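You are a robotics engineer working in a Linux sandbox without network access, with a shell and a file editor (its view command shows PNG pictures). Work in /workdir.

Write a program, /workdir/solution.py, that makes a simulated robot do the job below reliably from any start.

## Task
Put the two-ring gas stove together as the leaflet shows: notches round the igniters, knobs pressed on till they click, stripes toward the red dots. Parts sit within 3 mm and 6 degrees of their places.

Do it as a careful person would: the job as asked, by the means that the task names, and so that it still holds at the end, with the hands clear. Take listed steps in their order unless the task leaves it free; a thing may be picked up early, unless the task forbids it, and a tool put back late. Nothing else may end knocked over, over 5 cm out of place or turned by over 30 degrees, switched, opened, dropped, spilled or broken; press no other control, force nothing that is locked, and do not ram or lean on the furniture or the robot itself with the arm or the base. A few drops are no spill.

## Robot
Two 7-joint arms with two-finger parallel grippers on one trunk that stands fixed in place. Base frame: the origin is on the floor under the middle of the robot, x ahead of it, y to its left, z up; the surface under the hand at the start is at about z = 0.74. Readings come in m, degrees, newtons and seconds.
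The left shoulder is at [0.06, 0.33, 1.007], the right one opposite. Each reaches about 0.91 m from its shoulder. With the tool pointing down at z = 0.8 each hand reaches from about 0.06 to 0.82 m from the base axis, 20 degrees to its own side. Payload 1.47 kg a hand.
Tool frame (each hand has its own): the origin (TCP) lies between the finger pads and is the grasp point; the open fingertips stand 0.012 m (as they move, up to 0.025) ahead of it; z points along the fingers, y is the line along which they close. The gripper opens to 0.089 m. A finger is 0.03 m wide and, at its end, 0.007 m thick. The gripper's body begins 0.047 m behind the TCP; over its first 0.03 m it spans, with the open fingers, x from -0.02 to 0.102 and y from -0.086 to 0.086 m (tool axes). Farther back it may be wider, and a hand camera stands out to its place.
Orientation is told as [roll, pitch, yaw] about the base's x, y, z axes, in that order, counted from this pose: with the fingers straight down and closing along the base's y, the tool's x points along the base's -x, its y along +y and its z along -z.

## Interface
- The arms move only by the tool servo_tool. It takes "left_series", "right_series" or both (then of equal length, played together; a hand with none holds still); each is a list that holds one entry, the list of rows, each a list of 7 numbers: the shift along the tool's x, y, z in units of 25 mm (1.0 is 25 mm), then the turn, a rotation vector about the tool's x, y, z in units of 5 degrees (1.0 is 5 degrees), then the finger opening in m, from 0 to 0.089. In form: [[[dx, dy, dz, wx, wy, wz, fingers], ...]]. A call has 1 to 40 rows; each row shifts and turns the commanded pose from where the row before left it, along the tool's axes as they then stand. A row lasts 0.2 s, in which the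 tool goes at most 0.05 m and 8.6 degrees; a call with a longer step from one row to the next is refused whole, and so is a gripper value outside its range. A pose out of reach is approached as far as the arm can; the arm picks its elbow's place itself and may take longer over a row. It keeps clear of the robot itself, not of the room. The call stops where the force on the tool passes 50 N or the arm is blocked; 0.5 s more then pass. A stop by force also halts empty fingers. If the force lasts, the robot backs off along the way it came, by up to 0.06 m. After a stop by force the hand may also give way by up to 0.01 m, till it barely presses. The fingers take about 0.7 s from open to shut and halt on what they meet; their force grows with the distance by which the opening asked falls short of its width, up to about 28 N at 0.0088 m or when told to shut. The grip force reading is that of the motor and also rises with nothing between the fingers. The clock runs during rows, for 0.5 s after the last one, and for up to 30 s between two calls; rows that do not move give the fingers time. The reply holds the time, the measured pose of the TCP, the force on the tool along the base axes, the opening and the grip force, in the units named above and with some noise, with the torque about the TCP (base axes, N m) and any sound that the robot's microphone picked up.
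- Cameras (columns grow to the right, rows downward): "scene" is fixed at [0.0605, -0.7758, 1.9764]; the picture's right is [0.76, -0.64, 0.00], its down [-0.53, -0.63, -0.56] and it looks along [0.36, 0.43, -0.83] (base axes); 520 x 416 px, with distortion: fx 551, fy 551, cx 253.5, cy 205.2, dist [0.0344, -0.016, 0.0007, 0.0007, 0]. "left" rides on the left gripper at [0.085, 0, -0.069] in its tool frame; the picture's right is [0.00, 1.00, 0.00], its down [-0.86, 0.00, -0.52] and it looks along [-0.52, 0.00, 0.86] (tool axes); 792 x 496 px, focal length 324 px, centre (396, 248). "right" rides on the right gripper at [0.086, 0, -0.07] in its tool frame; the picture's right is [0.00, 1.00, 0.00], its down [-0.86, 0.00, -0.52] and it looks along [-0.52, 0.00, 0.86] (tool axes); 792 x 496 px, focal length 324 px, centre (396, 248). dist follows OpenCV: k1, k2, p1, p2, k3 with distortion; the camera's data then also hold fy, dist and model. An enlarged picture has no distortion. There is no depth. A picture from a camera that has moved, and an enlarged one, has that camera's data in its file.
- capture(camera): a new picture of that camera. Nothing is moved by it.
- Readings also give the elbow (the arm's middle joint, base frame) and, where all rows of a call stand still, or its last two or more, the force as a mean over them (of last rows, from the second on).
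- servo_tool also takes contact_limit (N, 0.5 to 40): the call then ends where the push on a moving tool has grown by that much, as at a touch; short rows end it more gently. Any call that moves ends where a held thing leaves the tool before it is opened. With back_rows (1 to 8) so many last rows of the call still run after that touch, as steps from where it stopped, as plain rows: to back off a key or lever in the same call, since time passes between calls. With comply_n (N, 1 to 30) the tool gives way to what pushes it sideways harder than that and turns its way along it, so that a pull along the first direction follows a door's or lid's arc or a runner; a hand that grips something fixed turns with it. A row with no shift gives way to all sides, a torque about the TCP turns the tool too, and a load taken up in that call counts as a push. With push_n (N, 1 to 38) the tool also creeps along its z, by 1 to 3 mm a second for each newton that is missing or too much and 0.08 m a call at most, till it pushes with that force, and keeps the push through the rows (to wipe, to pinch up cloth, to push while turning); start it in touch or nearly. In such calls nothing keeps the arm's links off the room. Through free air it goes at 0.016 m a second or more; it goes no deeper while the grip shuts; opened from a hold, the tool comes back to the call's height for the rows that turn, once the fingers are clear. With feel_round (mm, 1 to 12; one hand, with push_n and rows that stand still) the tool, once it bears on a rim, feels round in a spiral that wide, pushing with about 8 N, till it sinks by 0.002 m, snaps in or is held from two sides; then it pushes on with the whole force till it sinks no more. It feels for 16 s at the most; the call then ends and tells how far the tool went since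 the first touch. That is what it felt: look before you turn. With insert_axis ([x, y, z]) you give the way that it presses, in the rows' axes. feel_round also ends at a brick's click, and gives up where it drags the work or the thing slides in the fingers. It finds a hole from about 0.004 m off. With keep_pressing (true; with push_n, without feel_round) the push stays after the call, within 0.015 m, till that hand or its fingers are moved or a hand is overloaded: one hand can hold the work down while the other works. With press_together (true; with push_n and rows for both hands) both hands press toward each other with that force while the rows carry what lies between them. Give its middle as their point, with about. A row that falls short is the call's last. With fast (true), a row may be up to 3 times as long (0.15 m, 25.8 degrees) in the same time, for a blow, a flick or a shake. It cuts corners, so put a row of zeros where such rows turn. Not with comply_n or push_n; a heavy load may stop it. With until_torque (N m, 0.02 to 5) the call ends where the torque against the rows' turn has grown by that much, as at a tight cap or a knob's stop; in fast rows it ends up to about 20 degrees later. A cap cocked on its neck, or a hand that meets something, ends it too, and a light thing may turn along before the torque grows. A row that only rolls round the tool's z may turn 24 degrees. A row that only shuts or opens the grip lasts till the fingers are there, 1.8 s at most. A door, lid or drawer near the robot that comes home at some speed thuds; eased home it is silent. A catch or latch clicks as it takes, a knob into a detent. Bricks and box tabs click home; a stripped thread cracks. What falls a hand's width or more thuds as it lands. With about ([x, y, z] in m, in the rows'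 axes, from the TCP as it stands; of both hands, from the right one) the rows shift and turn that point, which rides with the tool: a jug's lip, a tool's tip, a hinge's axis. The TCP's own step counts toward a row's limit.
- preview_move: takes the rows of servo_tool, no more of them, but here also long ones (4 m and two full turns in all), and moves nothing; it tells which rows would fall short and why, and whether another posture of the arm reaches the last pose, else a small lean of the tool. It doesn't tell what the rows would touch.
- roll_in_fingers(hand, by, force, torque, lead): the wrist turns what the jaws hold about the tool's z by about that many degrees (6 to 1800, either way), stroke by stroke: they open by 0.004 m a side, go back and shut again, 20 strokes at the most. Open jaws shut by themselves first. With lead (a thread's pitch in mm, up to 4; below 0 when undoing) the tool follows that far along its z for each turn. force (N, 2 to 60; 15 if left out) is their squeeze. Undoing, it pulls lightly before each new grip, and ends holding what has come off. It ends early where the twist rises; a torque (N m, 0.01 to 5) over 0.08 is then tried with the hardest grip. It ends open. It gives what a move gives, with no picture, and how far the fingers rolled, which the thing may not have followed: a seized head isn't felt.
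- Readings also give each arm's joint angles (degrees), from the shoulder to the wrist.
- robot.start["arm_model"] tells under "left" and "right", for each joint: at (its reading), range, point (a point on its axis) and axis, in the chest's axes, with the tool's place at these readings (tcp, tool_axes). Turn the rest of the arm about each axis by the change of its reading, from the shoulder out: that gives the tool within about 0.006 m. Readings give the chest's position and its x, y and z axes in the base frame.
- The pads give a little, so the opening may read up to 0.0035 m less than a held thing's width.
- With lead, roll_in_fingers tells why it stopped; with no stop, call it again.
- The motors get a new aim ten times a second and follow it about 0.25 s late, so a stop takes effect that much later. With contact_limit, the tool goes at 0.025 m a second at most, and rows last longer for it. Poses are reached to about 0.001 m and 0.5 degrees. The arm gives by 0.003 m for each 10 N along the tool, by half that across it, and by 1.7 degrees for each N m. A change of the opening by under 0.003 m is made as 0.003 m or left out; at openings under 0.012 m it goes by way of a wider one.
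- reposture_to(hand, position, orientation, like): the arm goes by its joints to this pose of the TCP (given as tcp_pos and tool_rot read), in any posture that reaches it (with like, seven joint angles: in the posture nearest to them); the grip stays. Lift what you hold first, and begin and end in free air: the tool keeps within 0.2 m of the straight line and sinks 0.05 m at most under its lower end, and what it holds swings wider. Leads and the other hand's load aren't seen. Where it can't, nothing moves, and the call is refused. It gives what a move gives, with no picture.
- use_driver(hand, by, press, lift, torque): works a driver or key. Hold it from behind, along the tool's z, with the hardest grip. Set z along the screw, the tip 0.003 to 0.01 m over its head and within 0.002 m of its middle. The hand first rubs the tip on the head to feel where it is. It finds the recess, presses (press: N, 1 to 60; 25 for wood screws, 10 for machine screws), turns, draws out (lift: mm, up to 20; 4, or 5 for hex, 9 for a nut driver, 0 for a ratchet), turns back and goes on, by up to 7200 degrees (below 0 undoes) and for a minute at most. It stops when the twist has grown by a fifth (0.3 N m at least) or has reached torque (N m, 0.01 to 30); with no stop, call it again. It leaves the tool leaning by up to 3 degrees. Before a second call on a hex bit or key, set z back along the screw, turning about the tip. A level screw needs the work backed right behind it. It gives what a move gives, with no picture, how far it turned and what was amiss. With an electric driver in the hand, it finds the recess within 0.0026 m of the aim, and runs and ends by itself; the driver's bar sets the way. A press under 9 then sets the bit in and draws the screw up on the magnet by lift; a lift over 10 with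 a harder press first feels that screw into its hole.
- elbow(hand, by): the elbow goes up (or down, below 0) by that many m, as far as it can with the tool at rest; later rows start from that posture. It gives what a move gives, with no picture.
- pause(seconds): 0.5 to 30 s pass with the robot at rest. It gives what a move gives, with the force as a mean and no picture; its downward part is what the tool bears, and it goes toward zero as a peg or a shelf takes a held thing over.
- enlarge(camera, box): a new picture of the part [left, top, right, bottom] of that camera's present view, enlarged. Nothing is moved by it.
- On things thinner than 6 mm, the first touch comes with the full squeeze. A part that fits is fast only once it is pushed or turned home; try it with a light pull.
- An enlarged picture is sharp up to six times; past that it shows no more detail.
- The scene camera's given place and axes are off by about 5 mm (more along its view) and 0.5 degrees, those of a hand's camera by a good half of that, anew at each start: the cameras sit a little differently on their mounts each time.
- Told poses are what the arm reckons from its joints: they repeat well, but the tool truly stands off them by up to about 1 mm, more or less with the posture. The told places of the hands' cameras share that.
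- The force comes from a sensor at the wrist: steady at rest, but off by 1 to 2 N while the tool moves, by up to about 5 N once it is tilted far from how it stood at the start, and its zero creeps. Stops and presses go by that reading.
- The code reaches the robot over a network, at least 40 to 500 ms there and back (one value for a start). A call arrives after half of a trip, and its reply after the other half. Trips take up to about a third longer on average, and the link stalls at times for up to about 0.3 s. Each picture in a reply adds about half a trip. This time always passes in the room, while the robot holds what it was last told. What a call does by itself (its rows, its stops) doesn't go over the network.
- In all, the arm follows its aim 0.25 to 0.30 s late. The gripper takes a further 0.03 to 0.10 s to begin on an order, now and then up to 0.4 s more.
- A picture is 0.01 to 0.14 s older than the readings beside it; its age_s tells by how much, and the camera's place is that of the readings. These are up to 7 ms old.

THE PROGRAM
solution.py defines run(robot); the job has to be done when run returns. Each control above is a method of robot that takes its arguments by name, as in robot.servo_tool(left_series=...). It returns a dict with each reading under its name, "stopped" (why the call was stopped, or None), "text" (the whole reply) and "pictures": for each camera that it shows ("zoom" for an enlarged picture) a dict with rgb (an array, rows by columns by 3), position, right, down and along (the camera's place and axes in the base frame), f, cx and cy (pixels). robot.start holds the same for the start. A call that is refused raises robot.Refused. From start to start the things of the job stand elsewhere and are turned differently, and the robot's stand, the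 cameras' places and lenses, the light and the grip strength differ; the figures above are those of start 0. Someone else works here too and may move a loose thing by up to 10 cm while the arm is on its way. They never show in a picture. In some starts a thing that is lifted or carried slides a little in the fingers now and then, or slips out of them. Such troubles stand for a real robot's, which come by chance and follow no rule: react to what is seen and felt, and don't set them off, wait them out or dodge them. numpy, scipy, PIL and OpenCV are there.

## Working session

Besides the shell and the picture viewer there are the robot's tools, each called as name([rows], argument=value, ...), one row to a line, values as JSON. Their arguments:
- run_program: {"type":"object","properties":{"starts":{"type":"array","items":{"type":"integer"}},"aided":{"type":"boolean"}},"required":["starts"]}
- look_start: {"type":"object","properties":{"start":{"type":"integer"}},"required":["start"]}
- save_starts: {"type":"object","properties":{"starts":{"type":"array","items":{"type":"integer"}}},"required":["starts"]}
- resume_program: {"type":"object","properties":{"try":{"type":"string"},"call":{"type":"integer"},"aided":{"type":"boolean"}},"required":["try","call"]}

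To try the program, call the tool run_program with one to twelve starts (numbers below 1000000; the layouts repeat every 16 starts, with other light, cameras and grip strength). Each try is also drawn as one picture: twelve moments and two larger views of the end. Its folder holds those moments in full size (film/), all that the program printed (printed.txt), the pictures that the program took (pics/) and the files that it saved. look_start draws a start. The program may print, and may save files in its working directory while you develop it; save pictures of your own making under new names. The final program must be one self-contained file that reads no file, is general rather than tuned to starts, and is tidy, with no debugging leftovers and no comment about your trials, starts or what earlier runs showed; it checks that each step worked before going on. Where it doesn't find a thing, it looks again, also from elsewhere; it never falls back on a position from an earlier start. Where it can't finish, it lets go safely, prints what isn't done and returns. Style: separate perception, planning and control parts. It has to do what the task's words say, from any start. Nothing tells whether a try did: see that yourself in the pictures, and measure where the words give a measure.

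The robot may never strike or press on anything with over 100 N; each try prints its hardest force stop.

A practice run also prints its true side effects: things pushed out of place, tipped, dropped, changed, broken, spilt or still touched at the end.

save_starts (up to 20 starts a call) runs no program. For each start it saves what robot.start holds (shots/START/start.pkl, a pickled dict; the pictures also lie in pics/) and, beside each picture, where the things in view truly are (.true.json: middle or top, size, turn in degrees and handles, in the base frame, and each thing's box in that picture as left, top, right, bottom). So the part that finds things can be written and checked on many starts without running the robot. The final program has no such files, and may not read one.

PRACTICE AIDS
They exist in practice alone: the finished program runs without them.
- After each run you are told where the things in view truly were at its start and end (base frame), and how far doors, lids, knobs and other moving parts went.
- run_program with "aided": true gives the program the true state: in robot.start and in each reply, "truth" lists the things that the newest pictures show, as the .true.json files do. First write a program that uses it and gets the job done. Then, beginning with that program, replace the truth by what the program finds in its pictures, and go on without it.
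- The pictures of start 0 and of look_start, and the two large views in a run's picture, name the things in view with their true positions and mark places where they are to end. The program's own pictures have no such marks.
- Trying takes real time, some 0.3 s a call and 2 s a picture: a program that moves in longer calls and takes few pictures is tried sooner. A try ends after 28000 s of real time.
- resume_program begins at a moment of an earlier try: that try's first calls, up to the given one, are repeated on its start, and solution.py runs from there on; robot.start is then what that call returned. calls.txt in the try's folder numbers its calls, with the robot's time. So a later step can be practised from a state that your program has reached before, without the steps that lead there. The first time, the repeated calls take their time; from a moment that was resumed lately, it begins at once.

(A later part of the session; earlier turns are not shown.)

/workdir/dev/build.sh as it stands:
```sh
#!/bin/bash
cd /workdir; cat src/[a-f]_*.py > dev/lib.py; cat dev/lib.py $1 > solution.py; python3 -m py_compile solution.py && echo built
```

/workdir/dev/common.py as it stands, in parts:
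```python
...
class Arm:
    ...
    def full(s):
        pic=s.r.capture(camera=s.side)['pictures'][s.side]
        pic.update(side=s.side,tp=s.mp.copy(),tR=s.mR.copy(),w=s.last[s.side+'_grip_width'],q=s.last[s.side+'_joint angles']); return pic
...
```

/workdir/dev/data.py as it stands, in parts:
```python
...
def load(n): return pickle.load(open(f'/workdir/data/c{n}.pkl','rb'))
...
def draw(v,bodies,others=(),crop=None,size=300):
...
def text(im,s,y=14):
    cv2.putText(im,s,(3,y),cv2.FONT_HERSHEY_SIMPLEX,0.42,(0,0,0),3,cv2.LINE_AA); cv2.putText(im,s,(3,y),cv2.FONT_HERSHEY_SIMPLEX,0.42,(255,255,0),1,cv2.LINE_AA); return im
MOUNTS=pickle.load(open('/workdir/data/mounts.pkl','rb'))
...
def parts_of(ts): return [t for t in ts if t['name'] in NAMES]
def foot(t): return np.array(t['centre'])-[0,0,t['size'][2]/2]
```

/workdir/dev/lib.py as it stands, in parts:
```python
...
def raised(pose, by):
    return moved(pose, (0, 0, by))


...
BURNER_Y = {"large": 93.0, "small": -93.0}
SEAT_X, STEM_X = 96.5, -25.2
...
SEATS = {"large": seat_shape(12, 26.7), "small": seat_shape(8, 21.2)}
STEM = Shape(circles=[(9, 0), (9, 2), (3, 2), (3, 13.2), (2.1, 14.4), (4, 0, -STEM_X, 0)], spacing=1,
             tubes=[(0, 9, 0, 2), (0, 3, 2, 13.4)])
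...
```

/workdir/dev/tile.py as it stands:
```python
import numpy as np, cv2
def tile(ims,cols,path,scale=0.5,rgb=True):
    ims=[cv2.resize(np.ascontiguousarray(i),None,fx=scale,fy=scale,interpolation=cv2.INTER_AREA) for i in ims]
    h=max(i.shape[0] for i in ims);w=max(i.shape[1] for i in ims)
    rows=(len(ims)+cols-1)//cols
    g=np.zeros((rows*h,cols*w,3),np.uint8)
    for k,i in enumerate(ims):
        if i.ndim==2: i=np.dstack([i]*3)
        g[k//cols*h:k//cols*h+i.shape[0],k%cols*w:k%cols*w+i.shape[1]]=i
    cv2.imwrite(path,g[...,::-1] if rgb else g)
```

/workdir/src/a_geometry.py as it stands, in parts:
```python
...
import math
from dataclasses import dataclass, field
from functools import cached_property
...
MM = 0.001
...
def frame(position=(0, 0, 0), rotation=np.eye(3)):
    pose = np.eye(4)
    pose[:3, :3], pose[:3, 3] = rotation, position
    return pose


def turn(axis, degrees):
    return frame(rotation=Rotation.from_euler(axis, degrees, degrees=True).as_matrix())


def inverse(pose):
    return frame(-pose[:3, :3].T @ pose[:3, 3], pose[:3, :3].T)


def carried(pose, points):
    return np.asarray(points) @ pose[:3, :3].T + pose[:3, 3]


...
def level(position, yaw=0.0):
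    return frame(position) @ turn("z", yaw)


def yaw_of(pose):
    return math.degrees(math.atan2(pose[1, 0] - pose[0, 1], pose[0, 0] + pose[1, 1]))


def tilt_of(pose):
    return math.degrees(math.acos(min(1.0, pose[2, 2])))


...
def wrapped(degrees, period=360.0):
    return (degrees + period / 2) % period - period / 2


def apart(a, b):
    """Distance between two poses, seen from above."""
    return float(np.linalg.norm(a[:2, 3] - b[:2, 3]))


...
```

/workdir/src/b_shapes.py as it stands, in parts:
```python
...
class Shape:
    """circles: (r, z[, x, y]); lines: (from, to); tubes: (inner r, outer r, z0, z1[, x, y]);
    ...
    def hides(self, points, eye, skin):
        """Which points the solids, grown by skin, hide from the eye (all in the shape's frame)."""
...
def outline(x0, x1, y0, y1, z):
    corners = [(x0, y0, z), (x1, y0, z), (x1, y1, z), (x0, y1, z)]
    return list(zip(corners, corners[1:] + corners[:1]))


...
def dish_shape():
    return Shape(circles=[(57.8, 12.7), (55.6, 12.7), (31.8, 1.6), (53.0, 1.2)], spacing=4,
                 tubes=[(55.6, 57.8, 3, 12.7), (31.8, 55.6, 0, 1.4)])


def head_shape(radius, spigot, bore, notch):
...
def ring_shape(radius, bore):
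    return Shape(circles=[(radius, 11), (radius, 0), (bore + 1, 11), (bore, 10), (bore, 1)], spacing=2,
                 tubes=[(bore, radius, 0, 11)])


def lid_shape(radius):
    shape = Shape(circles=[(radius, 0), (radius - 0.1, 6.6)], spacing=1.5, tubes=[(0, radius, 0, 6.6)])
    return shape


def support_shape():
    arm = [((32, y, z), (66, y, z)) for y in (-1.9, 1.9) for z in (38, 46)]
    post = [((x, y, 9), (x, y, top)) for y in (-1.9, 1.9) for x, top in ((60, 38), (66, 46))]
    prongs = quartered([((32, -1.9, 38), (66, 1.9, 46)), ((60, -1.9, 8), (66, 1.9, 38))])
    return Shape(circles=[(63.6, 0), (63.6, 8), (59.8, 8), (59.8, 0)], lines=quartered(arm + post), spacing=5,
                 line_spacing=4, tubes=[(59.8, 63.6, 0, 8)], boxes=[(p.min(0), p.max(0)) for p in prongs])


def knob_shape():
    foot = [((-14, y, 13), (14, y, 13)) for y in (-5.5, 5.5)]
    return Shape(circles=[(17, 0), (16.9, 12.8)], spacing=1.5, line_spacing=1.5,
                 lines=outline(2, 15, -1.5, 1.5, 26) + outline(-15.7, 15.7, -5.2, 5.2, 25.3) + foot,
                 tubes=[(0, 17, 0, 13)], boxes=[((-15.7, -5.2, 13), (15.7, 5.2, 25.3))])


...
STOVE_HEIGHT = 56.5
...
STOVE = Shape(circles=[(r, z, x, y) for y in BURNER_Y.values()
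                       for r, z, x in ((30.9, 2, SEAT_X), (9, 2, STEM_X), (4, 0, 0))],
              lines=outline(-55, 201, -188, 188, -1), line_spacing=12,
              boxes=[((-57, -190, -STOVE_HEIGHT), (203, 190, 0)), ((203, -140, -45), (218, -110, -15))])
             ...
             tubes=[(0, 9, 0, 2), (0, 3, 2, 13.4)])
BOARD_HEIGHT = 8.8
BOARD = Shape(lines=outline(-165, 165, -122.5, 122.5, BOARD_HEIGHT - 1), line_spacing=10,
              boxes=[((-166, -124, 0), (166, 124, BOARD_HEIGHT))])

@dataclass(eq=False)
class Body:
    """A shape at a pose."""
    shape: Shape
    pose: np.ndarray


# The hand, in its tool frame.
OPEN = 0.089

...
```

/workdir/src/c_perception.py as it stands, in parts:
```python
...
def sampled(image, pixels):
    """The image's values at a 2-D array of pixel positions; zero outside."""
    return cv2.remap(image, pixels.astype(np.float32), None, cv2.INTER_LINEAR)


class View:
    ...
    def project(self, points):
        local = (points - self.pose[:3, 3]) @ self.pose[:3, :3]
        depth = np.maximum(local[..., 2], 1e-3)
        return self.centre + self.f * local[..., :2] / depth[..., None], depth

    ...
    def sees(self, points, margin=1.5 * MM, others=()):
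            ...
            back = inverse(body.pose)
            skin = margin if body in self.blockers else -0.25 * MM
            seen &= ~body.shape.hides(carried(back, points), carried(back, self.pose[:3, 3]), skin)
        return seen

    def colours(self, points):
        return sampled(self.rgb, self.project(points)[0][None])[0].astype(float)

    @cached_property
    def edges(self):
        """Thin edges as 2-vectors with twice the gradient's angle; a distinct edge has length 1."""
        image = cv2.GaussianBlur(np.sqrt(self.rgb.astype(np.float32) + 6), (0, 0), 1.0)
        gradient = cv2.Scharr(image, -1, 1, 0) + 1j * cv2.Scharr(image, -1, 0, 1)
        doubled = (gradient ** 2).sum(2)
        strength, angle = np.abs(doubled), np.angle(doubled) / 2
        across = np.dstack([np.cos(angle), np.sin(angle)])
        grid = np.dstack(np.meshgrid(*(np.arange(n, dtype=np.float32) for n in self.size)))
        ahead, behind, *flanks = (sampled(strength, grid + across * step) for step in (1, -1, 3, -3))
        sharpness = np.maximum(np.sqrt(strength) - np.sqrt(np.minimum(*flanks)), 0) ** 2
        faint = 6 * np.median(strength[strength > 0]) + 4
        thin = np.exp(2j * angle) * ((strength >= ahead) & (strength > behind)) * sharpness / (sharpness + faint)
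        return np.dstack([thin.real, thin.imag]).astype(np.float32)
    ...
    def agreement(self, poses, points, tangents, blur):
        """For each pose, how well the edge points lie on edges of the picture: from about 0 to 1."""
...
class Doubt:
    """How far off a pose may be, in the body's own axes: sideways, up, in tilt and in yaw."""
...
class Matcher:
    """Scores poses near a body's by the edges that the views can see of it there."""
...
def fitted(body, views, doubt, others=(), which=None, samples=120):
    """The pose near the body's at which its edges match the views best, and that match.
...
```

View /tmp/t.png

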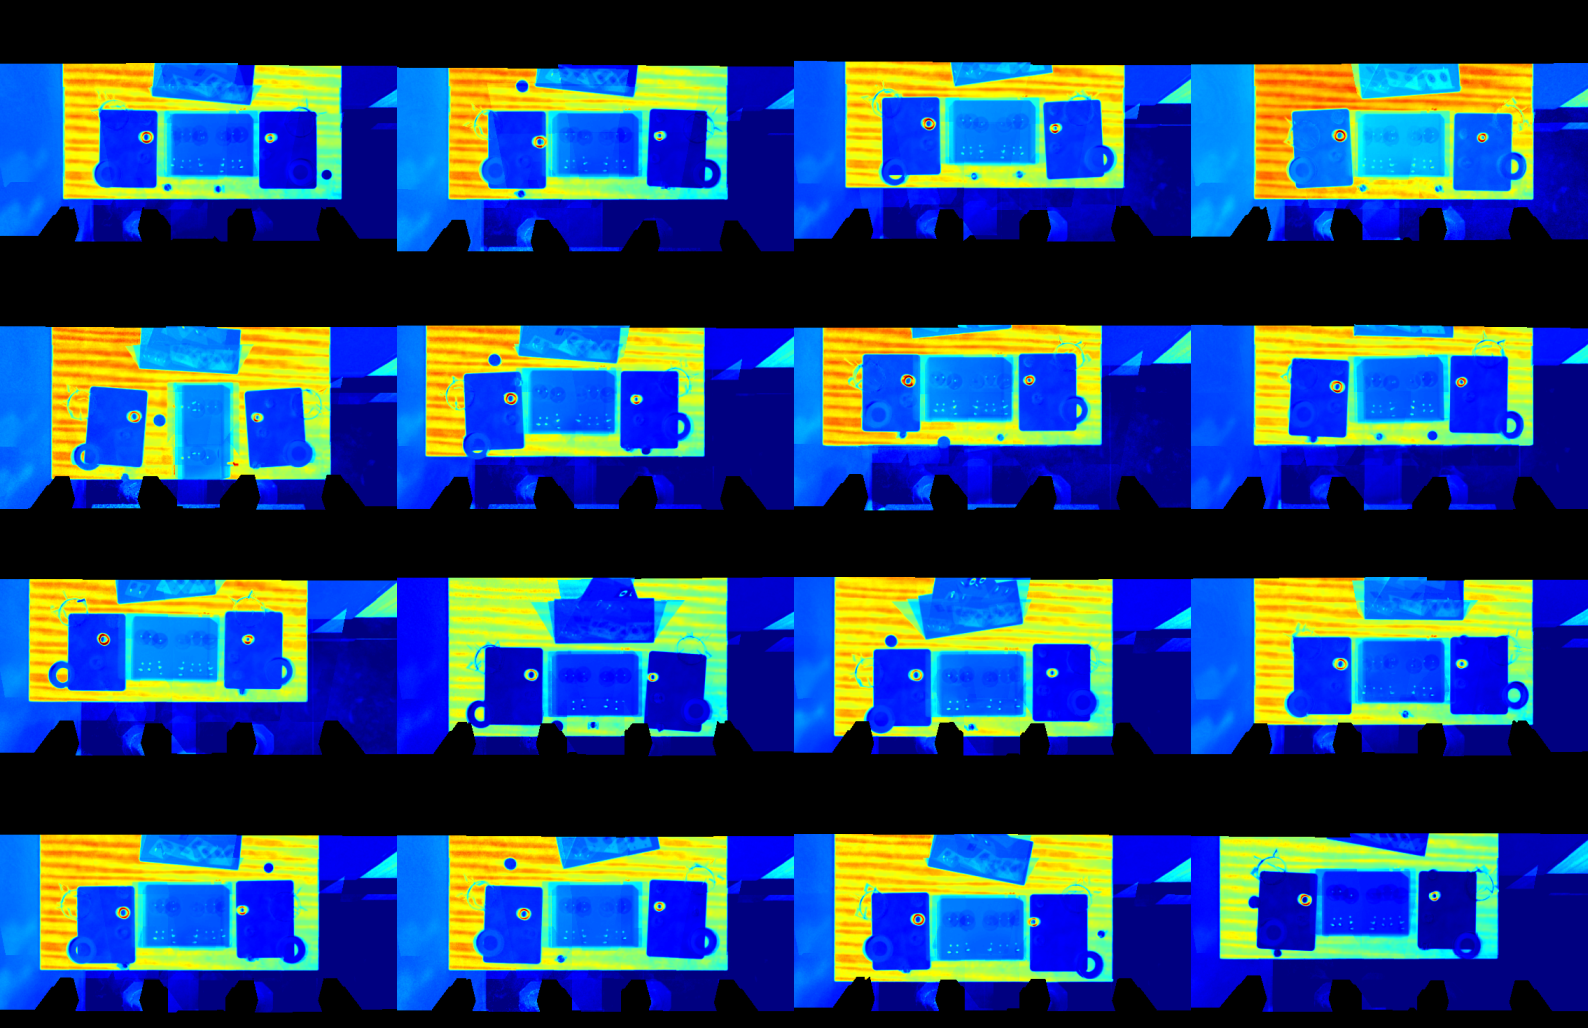

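```bash
cd /workdir && python3 - <<'E'
p='src/b_shapes.py'
s=open(p).read()
a=s.index("BOARD_HEIGHT = 8.8"); b=s.index("@dataclass(eq=False)")
s=s[:a]+'''BOARD = Shape(lines=outline(-165, 165, -122.5, 122.5, 8.8), line_spacing=4, boxes=[((-165, -122.5, 0), (165, 122.5, 8.8))])
BOARD_HEIGHT = 8.8 * MM
# The leaflet leans back on a stand; its frame is at the middle of its front foot.
LEAFLET = Shape(lines=[((0, y, 0), (96, y, 265)) for y in (-210, 210)] + [((96, -210, 265), (96, 210, 265))],
                line_spacing=10, boxes=[((16 * i, -210, 44 * i), (193, 210, 44 * i + 45)) for i in range(6)])


@dataclass(frozen=True, eq=False)
class Kind:
    """A kind of part. period: the turn after which it looks the same (0 if round); seat: the height of its
    foot over the stove's top once it is in place; sink: how far it goes down into or over what takes it."""
    name: str
    shape: Shape
    finish: str
    period: float
    seat: float
    sink: float


DISH = Kind("drip dish", dish_shape(), "metal", 0, 0, 19 * MM)
HEADS = {"large": Kind("large burner head", head_shape(28.8, 15.9, 12.7, 23.6), "metal", 360, 3.5 * MM, 15 * MM),
         "small": Kind("small burner head", head_shape(23.4, 12.0, 8.4, 17.7), "metal", 360, 3.5 * MM, 15 * MM)}
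RINGS = {"large": Kind("large flame ring", ring_shape(23.4, 16.5), "brass", 0, 15.5 * MM, 5 * MM),
         "small": Kind("small flame ring", ring_shape(17.9, 12.5), "brass", 0, 15.5 * MM, 5 * MM)}
LIDS = {"large": Kind("large burner lid", lid_shape(27.6), "enamel", 0, 22.3 * MM, 5 * MM),
        "small": Kind("small burner lid", lid_shape(22.2), "enamel", 0, 22.3 * MM, 5 * MM)}
SUPPORT = Kind("pan support", support_shape(), "enamel", 90, 0, 13 * MM)
KNOB = Kind("knob", knob_shape(), "plastic", 360, 2.5 * MM, 12 * MM)


'''+s[b:]
open(p,'w').write(s)
p='src/c_perception.py'
s=open(p).read()
s+='''# ---- what else is on and by the table

class TableMap:
    """The table seen from above, put together from several views: where bare wood shows, and how light it is."""

    CELL = 3 * MM

    def __init__(self, views, height):
        self.height = height
        self.xs, self.ys = np.arange(0.1, 1.3, self.CELL), np.arange(-0.9, 0.9, self.CELL)
        self.grid = np.dstack(np.meshgrid(self.xs, self.ys, height + BOARD_HEIGHT / 2, indexing="ij"))
        woods, lights = [], []
        for view in views:
            rgb = cv2.GaussianBlur(view.rgb.astype(np.float32), (0, 0), 1)
            warmth = (rgb[..., 0] - rgb[..., 2]) / (rgb[..., 0] + rgb[..., 2] + 10)
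            wood = np.clip((warmth - np.percentile(warmth, 90) + 0.27) / 0.18, 0, 1).astype(np.float32)
            light = rgb.mean(2) / np.median(rgb.mean(2)[wood > 0.9])
            pixels = view.project(self.grid)[0]
            seen = view.sees(self.grid.reshape(-1, 3), 4 * MM).reshape(pixels.shape[:2])
            woods.append(np.where(seen, sampled(wood, pixels), -1))
            lights.append(np.where(seen, sampled(light, pixels), -1))
        self.wood, self.light = np.max(woods, 0), np.max(lights, 0)

    def _best_match(self, pattern, yaws, taken):
        """Level pose at which a pattern of wood (+) and not wood (-) fits best, off the bodies taken."""
        steps = np.arange(-90, 91) * self.CELL / MM
        x, y = np.meshgrid(steps, steps, indexing="ij")
        wood = np.where(self.wood < 0, 0, self.wood - 0.5).astype(np.float32)
        free = np.all([body.distance(self.grid) > 0.03 for body in taken], 0)
        best, best_score = None, 0.2
        for yaw in yaws:
            cos, sin = math.cos(math.radians(yaw)), math.sin(math.radians(yaw))
            kernel = pattern(cos * x + sin * y, cos * y - sin * x).astype(np.float32)
            scores = cv2.filter2D(wood, -1, kernel * 2 / np.abs(kernel).sum(), borderType=cv2.BORDER_CONSTANT) * free
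            row, column = np.unravel_index(scores.argmax(), scores.shape)
            if scores[row, column] > best_score:
                best, best_score = level((self.xs[row], self.ys[column], self.height), yaw), scores[row, column]
        return best

    def _find(self, shape, pattern, yaws, taken):
        pose = self._best_match(pattern, yaws, taken)
        if pose is None:
            return []
        return [Body(shape, self._best_match(pattern, yaw_of(pose) + np.arange(-3, 3.1, 0.5), taken))]

    def furnishings(self, stove):
        """The drying boards and the leaflet."""
        def edge(outside):
            return np.clip(outside / 2, -1, 1) * (np.abs(outside) < 9)

        def board(x, y):
            return edge(np.maximum(np.abs(x) - 165, np.abs(y) - 122.5))

        def leaflet_foot(x, y):
            return edge(-x) * (np.abs(y) < 210) + 2 * edge((np.abs(y) - 210) / 2) * (np.abs(x - 15) < 15)

        found = []
        for _ in range(2):
            found += self._find(BOARD, board, np.arange(-90, 90, 4), [stove, *found])
        return found + self._find(LEAFLET, leaflet_foot, np.arange(-40, 41, 4), [stove, *found])

    def walls(self):
        """A wall at each side of the table beyond which it is light, as a wall is and the floor isn't."""
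        columns = np.flatnonzero((self.wood > 0.8).sum(0) * self.CELL > 0.25)
        found = []
        for edge, outward in ((columns[0], -1), (columns[-1], 1)):
            beyond = self.light[:, np.clip(edge + outward * np.arange(5, 25), 0, len(self.ys) - 1)]
            if (beyond > 0).any() and np.median(beyond[beyond > 0]) > 0.6:
                found.append(Body(WALL, level((0, self.ys[edge], 0), 90 * outward)))
        return found


# ---- the parts

def has_finish(kind, pose, view):
    """Whether the part's face has a colour that its material can show, highlights included."""
    inner, outer, _, top = kind.shape.tubes[0, :4]
    angles = np.linspace(0, 2 * np.pi, 32, endpoint=False)
    radius = (inner + 3 * outer) / 4
    face = carried(pose, np.c_[radius * np.cos(angles), radius * np.sin(angles), np.full(32, top)])
    face = face[view.sees(face)]
    if len(face) < 8:
        return False
    red, green, blue = np.median(view.colours(face), 0)
    light, warmth = (red + green + blue) / 3 / view.white, (red - blue) / (red + blue + 10)
    return {"metal": abs(warmth) < 0.15 and light > 0.33, "brass": warmth > 0.17 or (warmth > 0 and light > 0.9),
            "enamel": light < 0.72, "plastic": abs(warmth) < 0.2 and light < 1.15}[kind.finish]


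def likely_places(kind, view, spots, count):
    """Level poses at those of the spots (a grid of points) where the part's circles show best."""
    shape = kind.shape
    rounds = np.flatnonzero(~shape.is_mark & ~shape.hides(shape.points, np.array([0, 0, 1.0]), -0.25 * MM))
    rounds = rounds[::max(1, len(rounds) // 36)]
    seen = view.sees(spots.reshape(-1, 3), 4 * MM).reshape(spots.shape[:2])
    poses = np.tile(np.eye(4), (seen.sum(), 1, 1))
    poses[:, :3, 3] = spots[seen]
    scores = np.zeros(seen.shape, np.float32)
    scores[seen] = np.concatenate([np.zeros(0)] + [
        view.agreement(poses[first:first + 8000], shape.points[rounds], shape.tangents[rounds], 1.8 * MM)
        for first in range(0, len(poses), 8000)])
    peaks = (scores == cv2.dilate(scores, np.ones((7, 7)))) & (scores > 0.2)
    places = (frame(spot) for spot in spots[peaks][np.argsort(-scores[peaks])])
    return list(itertools.islice((pose for pose in places if has_finish(kind, pose, view)), count))


def stripe_shows(pose, views):
    """How much lighter the knob's bar is along its stripe than along its other end."""
    stripe = np.c_[np.linspace(5, 13, 9), np.zeros(9), np.full(9, 26)] * MM
    both = carried(pose, np.vstack([stripe, stripe * (-1, 1, 1)]))
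    greys = [view.colours(both).mean(1).reshape(2, -1).mean(1) for view in views if view.sees(both).all()]
    return sum(marked - plain for marked, plain in greys)


def best_yaws(kind, pose, views, others, count):
    """The pose, turned about its axis in the ways in which the part's marks show best."""
    turned = np.array([pose @ turn("z", yaw) for yaw in np.arange(0, kind.period, 3)])
    blur = max(0.7 * MM, 0.03 * kind.shape.radius)
    scores = np.concatenate([Matcher(Body(kind.shape, group[2]), views, others, kind.shape.is_mark)(group, blur)
                             for group in turned.reshape(-1, 5, 4, 4)])
    peaks = np.flatnonzero((scores >= np.roll(scores, 1)) & (scores >= np.roll(scores, -1)))
    return turned[peaks[np.argsort(-scores[peaks])][:count]]


def measured(kind, pose, views, doubt, others=()):
    """A part's pose, from a guess with that doubt, and how well it matches the views."""
    shape, starts = kind.shape, [pose]
    if doubt.yaw > 20 and kind.period:
        pose = fitted(Body(shape, pose), views, replace(doubt, yaw=0), others, ~shape.is_mark)[0]
        starts = best_yaws(kind, pose, views, others, 3 if kind is KNOB else 1)
        doubt = replace(doubt, yaw=6) if kind is KNOB else Doubt(min(doubt.side, 2 * MM), doubt.up, doubt.tilt / 2, 3)
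    doubt = doubt if kind.period else replace(doubt, yaw=0)
    pose, score = max((fitted(Body(shape, start), views, doubt, others) for start in starts), key=lambda fit: fit[1])
    if kind is KNOB and stripe_shows(pose, views) < 0:
        pose, score = fitted(Body(shape, pose @ turn("z", 180)), views, Doubt(MM, MM, 2, 2), others)
    return pose, score


def find_parts(kinds, views, spots, fixed):
    """Poses for parts of these kinds that lie at any of the spots, off the fixed bodies; None for one not found.
    Kinds with more to them come first, so that a plainer one can't take their place."""
    found, taken = [None] * len(kinds), list(fixed)
    for kind in sorted(set(kinds), key=lambda kind: (-len(kind.shape.points), kind.name)):
        slots = [index for index, wanted in enumerate(kinds) if wanted is kind]
        free = np.all([body.distance(spots + (0, 0, 5 * MM)) > MM for body in taken] or [spots[..., 0] < np.inf], 0)
        guesses = []
        for view in views:
            for pose in likely_places(kind, view, np.where(free[..., None], spots, 9), len(slots) + 1):
                if all(apart(pose, other) > 0.012 for other in guesses) and not overlaps(kind, pose, taken):
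                    guesses.append(pose)
        fits = [measured(kind, pose, nearest_views(views, pose), Doubt(3 * MM, 3 * MM, 7, 180), fixed)
                for pose in guesses]
        for pose, score in sorted(fits, key=lambda fit: -fit[1]):
            DEBUG.append((kind, pose, score, overlaps(kind, pose, taken)))
            if slots and score > 0.3 and not overlaps(kind, pose, taken):
                found[slots.pop(0)] = pose
                taken.append(Body(kind.shape, pose))
    return found


DEBUG = []


def nearest_views(views, pose):
    showing = [view for view in views if view.sees(pose[None, :3, 3], 0.012)[0]]
    return sorted(showing, key=lambda view: apart(view.pose, pose))[:2]


def overlaps(kind, pose, bodies):
    """Whether a part there would be in one of the bodies, or be a feature of one."""
    points = carried(pose, kind.shape.points)
    return any((body.distance(points) < 1.5 * MM).mean() > 0.3 for body in bodies)


'''
s=s.replace('''    @cached_property
    def edges(self):''','''    @cached_property
    def white(self):
        return np.percentile(self.rgb[::4, ::4].mean(2), 80)

    @cached_property
    def edges(self):''')
open(p,'w').write(s)
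p='src/b_shapes.py'
s=open(p).read()
s=s.replace('''    shape: Shape
    pose: np.ndarray
''','''    shape: Shape
    pose: np.ndarray

    def distance(self, points):
        return self.shape.distance(carried(inverse(self.pose), points))
''')
s=s.replace("# The leaflet leans","WALL = Shape(boxes=[((0, -2000, 0), (500, 2000, 2500))])\n# The leaflet leans")
open(p,'w').write(s)
p='src/a_geometry.py'
s=open(p).read()
s=s.replace("import dataclass, field","import dataclass, field, replace")
open(p,'w').write(s)
E
cat >> dev/data.py <<'E'
KINDS={'drip dish':DISH,'large burner head':HEADS['large'],'small burner head':HEADS['small'],'large flame ring':RINGS['large'],'small flame ring':RINGS['small'],'large burner lid':LIDS['large'],'small burner lid':LIDS['small'],'round pan support':SUPPORT,'stove knob':KNOB}
YAW0={SUPPORT:45,KNOB:90,HEADS['large']:-90,HEADS['small']:-90}
def errs(k,pose,t):
    c=carried(pose,[0,0,{DISH:6.35,SUPPORT:23,KNOB:13}.get(k,8.5 if 'head' in k.name else 5.5 if 'ring' in k.name else 4.5)*MM])
    return np.r_[(c-t['centre'])*1e3,tilt_of(pose)-t['tilt'],wrapped(yaw_of(pose)-t['yaw']-YAW0[k],k.period) if k.period else 0]
E
cat > dev/t_map.py <<'E'
import sys; sys.path.insert(0,'dev')
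from data import *
out={}
for n in range(16,32):
    d=load(n); t=time.time()
    vs=[view(e,MOUNTS[n]) for e in d['survey']]; S=MOUNTS[n]['stoveleft']
    M=TableMap(vs,S[2,3]-STOVE_HEIGHT*MM); F=M.furnishings(Body(STOVE,S)); W=M.walls(); out[n]=([(b.shape is BOARD,b.pose) for b in F],[w.pose for w in W])
    line=f'{n} {time.time()-t:.1f}s walls {[round(float(w.pose[1,3]),3) for w in W]}'
    for b in F:
        c=carried(b.pose,[0 if b.shape is BOARD else 0.0965,0,0])
        tr=min([t for t in d['truth'] if ('board' if b.shape is BOARD else 'leaf') in t['name']],key=lambda t:np.linalg.norm(c[:2]-t['centre'][:2]))
        line+=f"  {'B' if b.shape is BOARD else 'L'} {((c-tr['centre'])*1e3)[:2].round(0)} {wrapped(yaw_of(b.pose)-tr['yaw']-90,180):.1f}"
    print(line)
pickle.dump(out,open('data/furn.pkl','wb'))
E
dev/build.sh && python3 dev/t_map.py
```

```text
built
16 2.9s walls [0.579]  B [1. 1.] 0.0  B [2. 1.] -0.5  L [ 1. -1.] 0.0
17 2.6s walls [0.627]  B [ 0. -1.] -0.5  B [ 1. -2.] 0.5  L [2. 1.] -0.5
18 2.6s walls [0.627]  B [2. 1.] -0.5  B [1. 0.] -0.5  L [-0.  0.] 0.0
19 2.8s walls [0.579]  B [1. 0.] -0.5  B [ 0. -1.] 0.5  L [ 1. -0.] 0.0
20 3.0s walls [0.627]  B [ 1. -1.] 0.5  B [ 0. -1.] 0.0  L [ 1. -1.] -0.5
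21 3.0s walls [0.726]  B [1. 1.] 0.5  B [1. 0.] -0.5  L [-1. -3.] -0.5
22 2.9s walls [0.726]  B [0. 0.] -0.5  B [1. 0.] 0.5  L [-1.  1.] 0.0
23 2.6s walls [0.579]  B [ 2. -1.] 0.0  B [0. 0.] 0.5  L [ 1. -3.] -0.5
24 2.6s walls [0.726]  B [1. 0.] -0.5  B [2. 0.] 0.5  L [3. 0.] -0.5
25 2.7s walls [0.627]  B [-1. -1.] 1.0  B [0. 1.] 0.0  L [-0.  0.] 0.0
26 2.6s walls [0.678]  B [-1.  0.] 0.0  B [-1. -1.] 0.0  L [ 1. -2.] 0.0
27 2.6s walls [0.579]  B [0. 0.] 0.0  B [0. 1.] -0.5  L [1. 1.] 0.5
28 2.7s walls [0.678]  B [2. 2.] 0.5  B [2. 1.] -0.5  L [ 1. -0.] 0.0
29 2.7s walls [0.627]  B [ 3. -2.] -0.5  B [2. 2.] 0.0  L [ 2. -2.] -0.5
30 2.8s walls [0.675]  B [-1.  1.] -0.5  B [0. 0.] 0.0  L [-0. -1.] -0.5
31 2.7s walls [0.726]  B [0. 2.] 0.5  B [ 2. -1.] 0.0  L [-194. -721.] 10.0
```

```bash
cd /workdir && python3 - <<'E'
p='src/c_perception.py'
s=open(p).read()
s=s.replace('''    points = carried(pose, kind.shape.points)
    return any(''','''    points = carried(raised(pose, 4 * MM), kind.shape.points[~kind.shape.is_mark])
    return any(''')
s=s.replace('''        self.wood, self.light = np.max(woods, 0), np.max(lights, 0)
''','''        self.wood, self.light = np.max(woods, 0), np.max(lights, 0)
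        rows, columns = (np.flatnonzero((self.wood > 0.8).sum(axis) * self.CELL > 0.2) for axis in (1, 0))
        self.front, self.sides = self.xs[rows[0]], self.ys[columns[[0, -1]]]
''')
s=s.replace('''        free = np.all([body.distance(self.grid) > 0.03 for body in taken], 0)
''','''        free = np.all([body.distance(self.grid) > 0.03 for body in taken], 0)
        free &= (self.ys > self.sides[0] + 0.1) & (self.ys < self.sides[1] - 0.1) & (self.xs > self.front + 0.1)[:, None]
''')
a=s.index("        columns = np.flatnonzero((self.wood > 0.8).sum(0)"); b=s.index("# ---- the parts")
s=s[:a]+'''        found = []
        for side, outward in zip(self.sides, (-1, 1)):
            beyond = self.light[:, np.abs(self.ys - side - 0.045 * outward) < 0.03]
            if (beyond > 0).any() and np.median(beyond[beyond > 0]) > 0.6:
                found.append(Body(WALL, level((0, side, 0), 90 * outward)))
        return found


'''+s[b:]
s+='''# ---- what is known

@dataclass(eq=False)
class Part:
    """One of the parts, the burner that it is for, and where it was last seen."""
    kind: Kind
    burner: str
    pose: np.ndarray = None
    done: bool = False

    def __str__(self):
        return self.kind.name if self.burner in self.kind.name else f"{self.kind.name} of the {self.burner} burner"

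    @property
    def body(self):
        return Body(self.kind.shape, self.pose)


class Scene:
    """The stove, what stands round it, and the parts in the leaflet's order."""

    def __init__(self, stove, table_map):
        self.stove, self.table_map = stove, table_map
        self.table = Body(TABLE, level((table_map.front, 0, table_map.height)))
        self.furnishings, self.walls = table_map.furnishings(Body(STOVE, stove)), table_map.walls()
        steps = [dict.fromkeys(BURNER_Y, DISH), HEADS, RINGS, LIDS, dict.fromkeys(BURNER_Y, SUPPORT),
                 dict.fromkeys(BURNER_Y, KNOB)]
        self.parts = [Part(kind, burner) for step in steps for burner, kind in step.items()]

    def seat(self, burner):
        return Body(SEATS[burner], self.stove @ frame((SEAT_X * MM, BURNER_Y[burner] * MM, 0)))

    def stem(self, burner):
        return Body(STEM, self.stove @ frame((STEM_X * MM, BURNER_Y[burner] * MM, 0)))

    def fixtures(self):
        fittings = [fitting(burner) for fitting in (self.seat, self.stem) for burner in BURNER_Y]
        return [self.table, Body(STOVE, self.stove), *fittings, *self.furnishings, *self.walls]

    def bodies(self, *without):
        return self.fixtures() + [part.body for part in self.parts if part.pose is not None and part not in without]

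    def ground(self, points):
        """The height of the table, board or stove top under each point."""
        heights = np.full(points.shape[:-1], self.table_map.height)
        tops = [(body, BOARD_HEIGHT) for body in self.furnishings if body.shape is BOARD] + [(Body(STOVE, self.stove), 0)]
        for body, top in tops:
            level_points = np.concatenate([points[..., :2], np.full_like(points[..., 2:], body.pose[2, 3] + top - MM)], -1)
            heights = np.where(body.distance(level_points) < 0, body.pose[2, 3] + top, heights)
        return heights

    def spots(self, around=None, reach=0.14):
        """A grid of points on which a part could lie: anywhere, or round a pose."""
        low, high = np.array([(self.table_map.front, self.table_map.sides[0]), (1.05, self.table_map.sides[1])])
        if around is not None:
            low, high = around[:2, 3] - reach, around[:2, 3] + reach
        grid = np.dstack(np.meshgrid(*(np.arange(a, b, 3 * MM) for a, b in zip(low, high)), 0.0, indexing="ij"))
        grid[..., 2] = self.ground(grid)
        return grid


'''
open(p,'w').write(s)
p='src/b_shapes.py'
s=open(p).read()
s=s.replace("WALL = Shape","TABLE = Shape(boxes=[((0, -2000, -40), (2000, 2000, 0))])\nWALL = Shape")
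open(p,'w').write(s)
E
cat >> dev/data.py <<'E'
def scene(n,d):
    vs=[view(e,MOUNTS[n]) for e in d['survey']]; S=MOUNTS[n]['stoveleft']
    return Scene(S,TableMap(vs,S[2,3]-STOVE_HEIGHT*MM)),vs
E
cat > dev/t_find.py <<'E'
import sys; sys.path.insert(0,'dev')
from data import *
import lib
for n in map(int,sys.argv[1:]):
    d=load(n); sc,vs=scene(n,d); t=time.time(); lib.DEBUG.clear()
    kinds=[p.kind for p in sc.parts]
    found=find_parts(kinds,vs,sc.spots(),sc.fixtures()); t=time.time()-t
    T=parts_of([t for e in d['survey'] for t in e['truth']])
    line=f'{n} {t:.0f}s '; lo=[]; 
    for k,p in zip(kinds,found):
        if p is None: line+=f'\n   MISSING {k.name}'; continue
        tr=min([t for t in T if KINDS[t['name']] is k],key=lambda t:np.linalg.norm(p[:3,3]-t['centre']))
        e=errs(k,p,tr); s=[x[2] for x in lib.DEBUG if x[1] is p][0]; lo.append(s)
        if np.abs(e[:3]).max()>3 or abs(e[3])>7 or abs(e[4])>8: line+=f"\n   {k.name} err {e} tilt {tr['tilt']} score {s:.2f}"
    false=[(round(x[2],2),x[0].name) for x in lib.DEBUG if not x[3] and not any(x[1] is p for p in found)]
    print(line,'\n  ',np.array(lo),'false',sorted(false)[::-1][:3],len(lib.DEBUG),flush=True)
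E
dev/build.sh && export OMP_NUM_THREADS=1 && (python3 dev/t_find.py 16 17 18 19 20 21 22 23 > /tmp/a.txt 2>&1 & python3 dev/t_find.py 24 25 26 27 28 29 30 31 > /tmp/b.txt 2>&1; wait; cat /tmp/a.txt /tmp/b.txt)
```

```text
built
16 19s 
   large burner lid err [ 1.55  0.53 -1.68  7.77  0.  ] tilt 0 score 0.74 
   [0.72 0.72 0.59 0.55 0.64 0.67 0.74 0.69 0.5  0.49 0.59 0.55] false [(0.71, 'drip dish'), (0.7, 'drip dish'), (0.7, 'drip dish')] 54
17 19s  
   [0.69 0.68 0.56 0.55 0.69 0.7  0.73 0.69 0.54 0.54 0.55 0.53] false [(0.65, 'drip dish'), (0.63, 'drip dish'), (0.59, 'large burner lid')] 52
18 18s  
   [0.72 0.68 0.57 0.56 0.67 0.7  0.71 0.72 0.55 0.53 0.6  0.56] false [(0.68, 'drip dish'), (0.65, 'drip dish'), (0.65, 'drip dish')] 46
19 19s 
   large burner lid err [ 0.12 -0.12 -1.75  7.91  0.  ] tilt 0 score 0.75 
   [0.73 0.57 0.58 0.47 0.68 0.57 0.75 0.66 0.56 0.54 0.58 0.51] false [(0.57, 'large burner lid'), (0.41, 'small flame ring'), (0.35, 'large flame ring')] 49
20 21s 
   MISSING knob 
   [0.72 0.72 0.54 0.57 0.62 0.65 0.71 0.71 0.57 0.54 0.5 ] false [(0.71, 'drip dish'), (0.63, 'drip dish'), (0.43, 'small burner lid')] 52
21 20s 
   small burner lid err [ 1.01  0.82 -4.97 -5.59  0.  ] tilt 19 score 0.77 
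   [0.73 0.72 0.58 0.56 0.69 0.66 0.72 0.77 0.55 0.51 0.55 0.48] false [(0.7, 'small burner lid'), (0.61, 'drip dish'), (0.42, 'small flame ring')] 58
22 18s  
   [0.68 0.67 0.56 0.51 0.64 0.55 0.7  0.7  0.57 0.54 0.56 0.43] false [(0.67, 'drip dish'), (0.44, 'large burner lid'), (0.42, 'small flame ring')] 48
23 19s 
   knob err [  1.1    0.47  -5.41  -8.15 177.45] tilt 20 score 0.35 
   [0.68 0.68 0.51 0.56 0.62 0.69 0.68 0.76 0.52 0.52 0.57 0.35] false [(0.65, 'drip dish'), (0.65, 'drip dish'), (0.5, 'small burner lid')] 51
24 18s 
   large burner lid err [ 3.2  -0.41 -3.91  0.36  0.  ] tilt 0 score 0.71
   pan support err [ 3.34  1.05 -5.64 -0.46  0.47] tilt 5 score 0.49 
   [0.72 0.72 0.52 0.61 0.69 0.66 0.71 0.72 0.55 0.49 0.54 0.54] false [(0.71, 'drip dish'), (0.71, 'drip dish'), (0.63, 'drip dish')] 59
25 21s 
   large burner lid err [0.03 0.14 0.74 7.85 0.  ] tilt 0 score 0.72
   small burner lid err [0.7  0.69 0.72 8.74 0.  ] tilt 0 score 0.67
   knob err [   0.81   -1.08    2.77   11.12 -174.03] tilt 0 score 0.53 
   [0.68 0.68 0.51 0.48 0.67 0.66 0.72 0.67 0.55 0.54 0.53 0.51] false [(0.67, 'drip dish'), (0.66, 'drip dish'), (0.64, 'drip dish')] 57
26 21s 
   knob err [-0.65  0.64  2.79 15.79 -0.75] tilt 0 score 0.57 
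   [0.72 0.72 0.52 0.51 0.7  0.7  0.78 0.71 0.54 0.49 0.57 0.44] false [(0.71, 'drip dish'), (0.6, 'drip dish'), (0.42, 'large flame ring')] 49
27 20s  
   [0.71 0.71 0.53 0.54 0.7  0.68 0.75 0.7  0.56 0.5  0.53 0.5 ] false [(0.67, 'drip dish'), (0.66, 'drip dish'), (0.49, 'large burner lid')] 52
28 19s 
   large burner lid err [-82.5    0.84  -2.47  15.47   0.  ] tilt 0 score 0.39
   knob err [  2.84   1.55  -6.15 -15.56  20.45] tilt 25 score 0.37 
   [0.71 0.67 0.56 0.57 0.71 0.67 0.39 0.73 0.56 0.55 0.54 0.37] false [(0.66, 'drip dish'), (0.64, 'drip dish'), (0.41, 'small flame ring')] 52
29 20s 
   knob err [-0.72  0.46 -3.41  9.87  9.55] tilt 0 score 0.40 
   [0.71 0.7  0.58 0.53 0.74 0.66 0.73 0.65 0.55 0.54 0.61 0.4 ] false [(0.65, 'drip dish'), (0.65, 'drip dish'), (0.64, 'drip dish')] 56
30 22s 
   MISSING knob 
   [0.69 0.69 0.56 0.57 0.72 0.63 0.72 0.69 0.58 0.54 0.52] false [(0.64, 'drip dish'), (0.63, 'drip dish'), (0.41, 'small flame ring')] 54
31 17s  
   [0.69 0.69 0.5  0.52 0.66 0.57 0.66 0.7  0.53 0.53 0.54 0.43] false [(0.63, 'drip dish'), (0.58, 'drip dish'), (0.56, 'drip dish')] 45
```

```bash
cd /workdir && python3 - <<'E'
p='src/c_perception.py'
s=open(p).read()
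a=s.index("def find_parts"); b=s.index("DEBUG = []")
s=s[:a]+'''def find_parts(kinds, views, spots, fixed):
    """Poses for parts of these kinds that lie at any of the spots, off the fixed bodies; None for one not found."""
    fits = []
    for kind in dict.fromkeys(kinds):
        guesses = []
        for view in views:
            for pose in likely_places(kind, view, spots, fixed, kinds.count(kind) + 2):
                if all(apart(pose, other) > 0.012 for other in guesses):
                    guesses.append(pose)
        fits += [(kind, *measured(kind, pose, nearest_views(views, pose), Doubt(3 * MM, 3 * MM, 7, 180), fixed))
                 for pose in guesses]
    found, taken = [None] * len(kinds), []
    for kind, pose, quality in sorted(fits, key=lambda fit: -fit[2]):
        slots = [index for index, wanted in enumerate(kinds) if wanted is kind and found[index] is None]
        clash = overlaps(kind, pose, fixed + taken) or any(apart(pose, body.pose) < 0.02 for body in taken)
        DEBUG.append((kind, pose, quality, clash))
        if slots and quality > 0.6 and not clash:
            found[slots[0]] = pose
            taken.append(Body(kind.shape, pose))
    return found


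'''+s[b:]
s=s.replace("def likely_places(kind, view, spots, count):","def likely_places(kind, view, spots, fixed, count):")
s=s.replace("    return list(itertools.islice((pose for pose in places if has_finish(kind, pose, view)), count))","    fitting = (pose for pose in places if has_finish(kind, pose, view) and not overlaps(kind, pose, fixed))\n    return list(itertools.islice(fitting, count))")
s=s.replace("    return pose, score\n\n\ndef find_parts","    return pose, score / kind.usual_match\n\n\ndef find_parts").replace("and how well it matches the views.","and how well it matches the views (about 1 if well).")
open(p,'w').write(s)
p='src/b_shapes.py'
s=open(p).read()
s=s.replace("    sink: float\n","    sink: float\n    usual_match: float\n")
import re
for name,v in (('drip dish',0.7),('burner head',0.55),('flame ring',0.67),('burner lid',0.72),('pan support',0.54),('"knob',0.52)):
    s=re.sub(r'(Kind\([^\n]*'%()+re.escape(name)+r'[^\n]*\* MM)\)',r'\1, %s)'%v,s)
open(p,'w').write(s)
E
grep -n 'Kind("' src/b_shapes.py; dev/build.sh && export OMP_NUM_THREADS=1 && (python3 dev/t_find.py 20 28 > /tmp/a.txt 2>&1 & python3 dev/t_find.py 30 23 > /tmp/b.txt 2>&1; wait; cat /tmp/a.txt /tmp/b.txt); cat > /tmp/c.py <<'E'
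import sys; sys.path.insert(0,'dev')
from data import *
ims=[]
for n,xy in ((20,(0.306,0.315)),(20,(0.358,-0.256)),(30,(0.401,0.365)),(30,(0.55,-0.465)),(28,(0.725,0.317)),(23,(0.468,0.322))):
    d=load(n); row=[]
    for e in d['survey']:
        v=view(e,MOUNTS[n]); P=np.array([[*xy,0.755]])
        if v.sees(P,0.001)[0]: row.append(text(draw(v,[],crop=Body(Shape(circles=[(35,0)]),frame(P[0])),size=160),f'{n} {xy}'))
    ims+=(row+[np.zeros((160,160,3),np.uint8)]*4)[:4]
tile(ims,8,'/tmp/t.png',1)
E
python3 /tmp/c.py
```

```text
162:DISH = Kind("drip dish", dish_shape(), "metal", 0, 0, 19 * MM, 0.7)
163:HEADS = {"large": Kind("large burner head", head_shape(28.8, 15.9, 12.7, 23.6), "metal", 360, 3.5 * MM, 15 * MM, 0.55),
164:         "small": Kind("small burner head", head_shape(23.4, 12.0, 8.4, 17.7), "metal", 360, 3.5 * MM, 15 * MM, 0.55)}
165:RINGS = {"large": Kind("large flame ring", ring_shape(23.4, 16.5), "brass", 0, 15.5 * MM, 5 * MM, 0.67),
166:         "small": Kind("small flame ring", ring_shape(17.9, 12.5), "brass", 0, 15.5 * MM, 5 * MM, 0.67)}
167:LIDS = {"large": Kind("large burner lid", lid_shape(27.6), "enamel", 0, 22.3 * MM, 5 * MM, 0.72),
168:        "small": Kind("small burner lid", lid_shape(22.2), "enamel", 0, 22.3 * MM, 5 * MM, 0.72)}
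169:SUPPORT = Kind("pan support", support_shape(), "enamel", 90, 0, 13 * MM, 0.54)
170:KNOB = Kind("knob", knob_shape(), "plastic", 360, 2.5 * MM, 12 * MM, 0.52)
built
20 24s 
   MISSING knob 
   [1.03 0.9  0.98 1.04 0.92 0.97 0.98 0.98 1.05 1.   0.96] false [(0.58, 'large burner head'), (0.38, 'small burner head'), (0.37, 'small burner lid')] 85
28 25s 
   MISSING large burner lid
   knob err [  2.84   1.55  -6.15 -15.56  20.45] tilt 25 score 0.71 
   [1.01 0.95 1.02 1.03 1.05 0.99 1.01 1.04 1.02 1.03 0.71] false [(0.61, 'large burner head'), (0.61, 'large burner head'), (0.56, 'small burner lid')] 89
30 24s 
   drip dish err [-0.55  2.38 -3.55  1.56  0.  ] tilt 0 score 0.91
   MISSING knob 
   [0.99 0.91 1.02 1.03 1.07 0.94 1.   0.96 1.07 1.   1.  ] false [(0.59, 'large burner head'), (0.58, 'large burner head'), (0.54, 'large flame ring')] 89
23 22s 
   knob err [  1.1    0.47  -5.41  -8.15 177.45] tilt 20 score 0.68 
   [0.97 0.93 0.93 1.02 0.93 1.03 0.94 1.05 0.97 0.96 1.1  0.68] false [(0.53, 'large burner head'), (0.5, 'large burner head'), (0.43, 'large burner head')] 82
```

View /tmp/t.png

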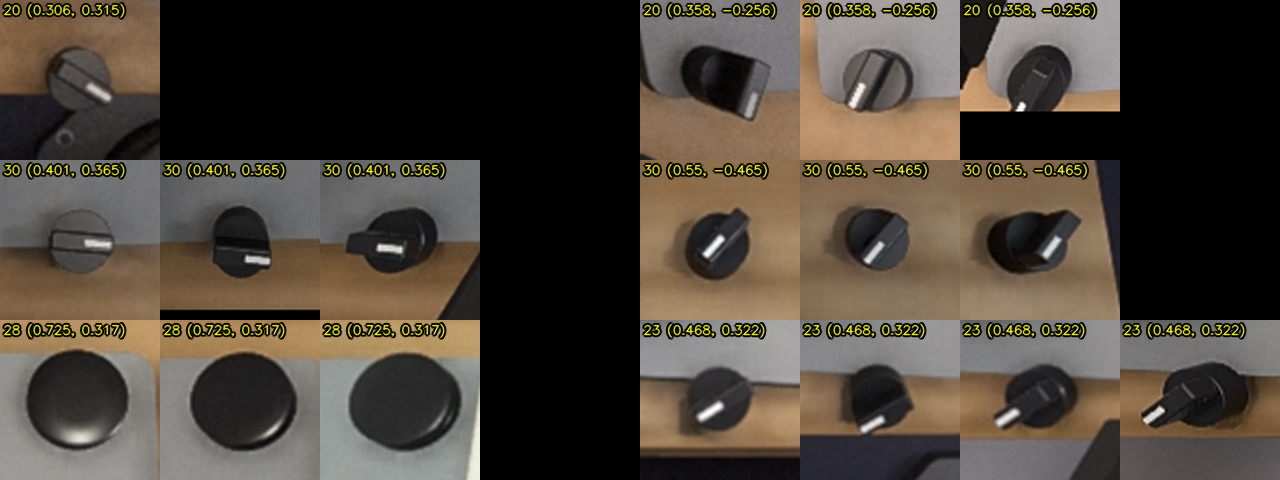

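```bash
cd /workdir && cat > /tmp/c.py <<'E'
import sys; sys.path.insert(0,'dev')
from data import *
for n,xy,k in ((20,(0.306,0.315),KNOB),(30,(0.401,0.365),KNOB),(28,(0.725,0.317),LIDS['large'])):
    d=load(n); sc,vs=scene(n,d); print(n,sc.table_map.front)
    for v in vs:
        for p in likely_places(k,v,sc.spots(frame((*xy,0)),0.03),[],3):
            print('  ',(p[:2,3]-xy)*1e3,p[2,3],overlaps(k,p,sc.fixtures()), (lambda r:((r[0][:2,3]-xy)*1e3,round(r[1],2),round(tilt_of(r[0]))))(measured(k,p,nearest_views(vs,p),Doubt(3*MM,3*MM,7,180))),len(nearest_views(vs,p)))
    print([[ (p[:2,3]*1e3).round() .tolist() for p in likely_places(k,v,sc.spots(),sc.fixtures(),4)] for v in vs[:3]])
E
python3 /tmp/c.py
```

```text
20 0.29800000000000015
   [0. 0.] 0.7397912322987295 False (array([ 0.13, -0.11]), 0.96, 3) 1
[[[562.0, 270.0], [307.0, 315.0], [490.0, 306.0], [379.0, 468.0]], [[562.0, 270.0], [610.0, 450.0], [547.0, 159.0], [547.0, 177.0]], [[562.0, 270.0], [358.0, -258.0], [487.0, 315.0], [616.0, -306.0]]]
30 0.3460000000000002
   [0. 0.] 0.7482997603815444 False (array([ 0.01, -0.04]), 1.0, 1) 2
   [0. 0.] 0.7482997603815444 False (array([ 0.01, -0.04]), 1.0, 1) 2
   [0. 0.] 0.7482997603815444 False (array([ 0.01, -0.04]), 1.0, 1) 2
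[[[610.0, 315.0], [529.0, 312.0], [400.0, 363.0], [415.0, 495.0]], [[610.0, 315.0], [400.0, 366.0], [676.0, 315.0], [646.0, 471.0]], [[610.0, 312.0], [400.0, 366.0], [532.0, 318.0], [682.0, -204.0]]]
28 0.39700000000000024
   [-6.  3.] 0.7479280486143629 False (array([2.24, 1.32]), 0.99, 2) 2
   [3. 0.] 0.7479280486143629 False (array([2.42, 1.35]), 1.0, 2) 2
   [3. 0.] 0.7479280486143629 False (array([2.42, 1.35]), 1.0, 2) 2
   [  3. -21.] 0.7479280486143629 False (array([2.33, 1.15]), 0.99, 1) 2
   [0. 0.] 0.7479280486143629 False (array([2.36, 1.34]), 0.99, 2) 2
[[[640.0, 321.0], [655.0, 549.0], [703.0, 546.0], [721.0, 318.0]], [[727.0, 318.0], [487.0, 492.0], [475.0, 492.0], [511.0, 495.0]], [[727.0, 318.0], [637.0, 321.0], [844.0, -303.0], [481.0, 489.0]]]
```

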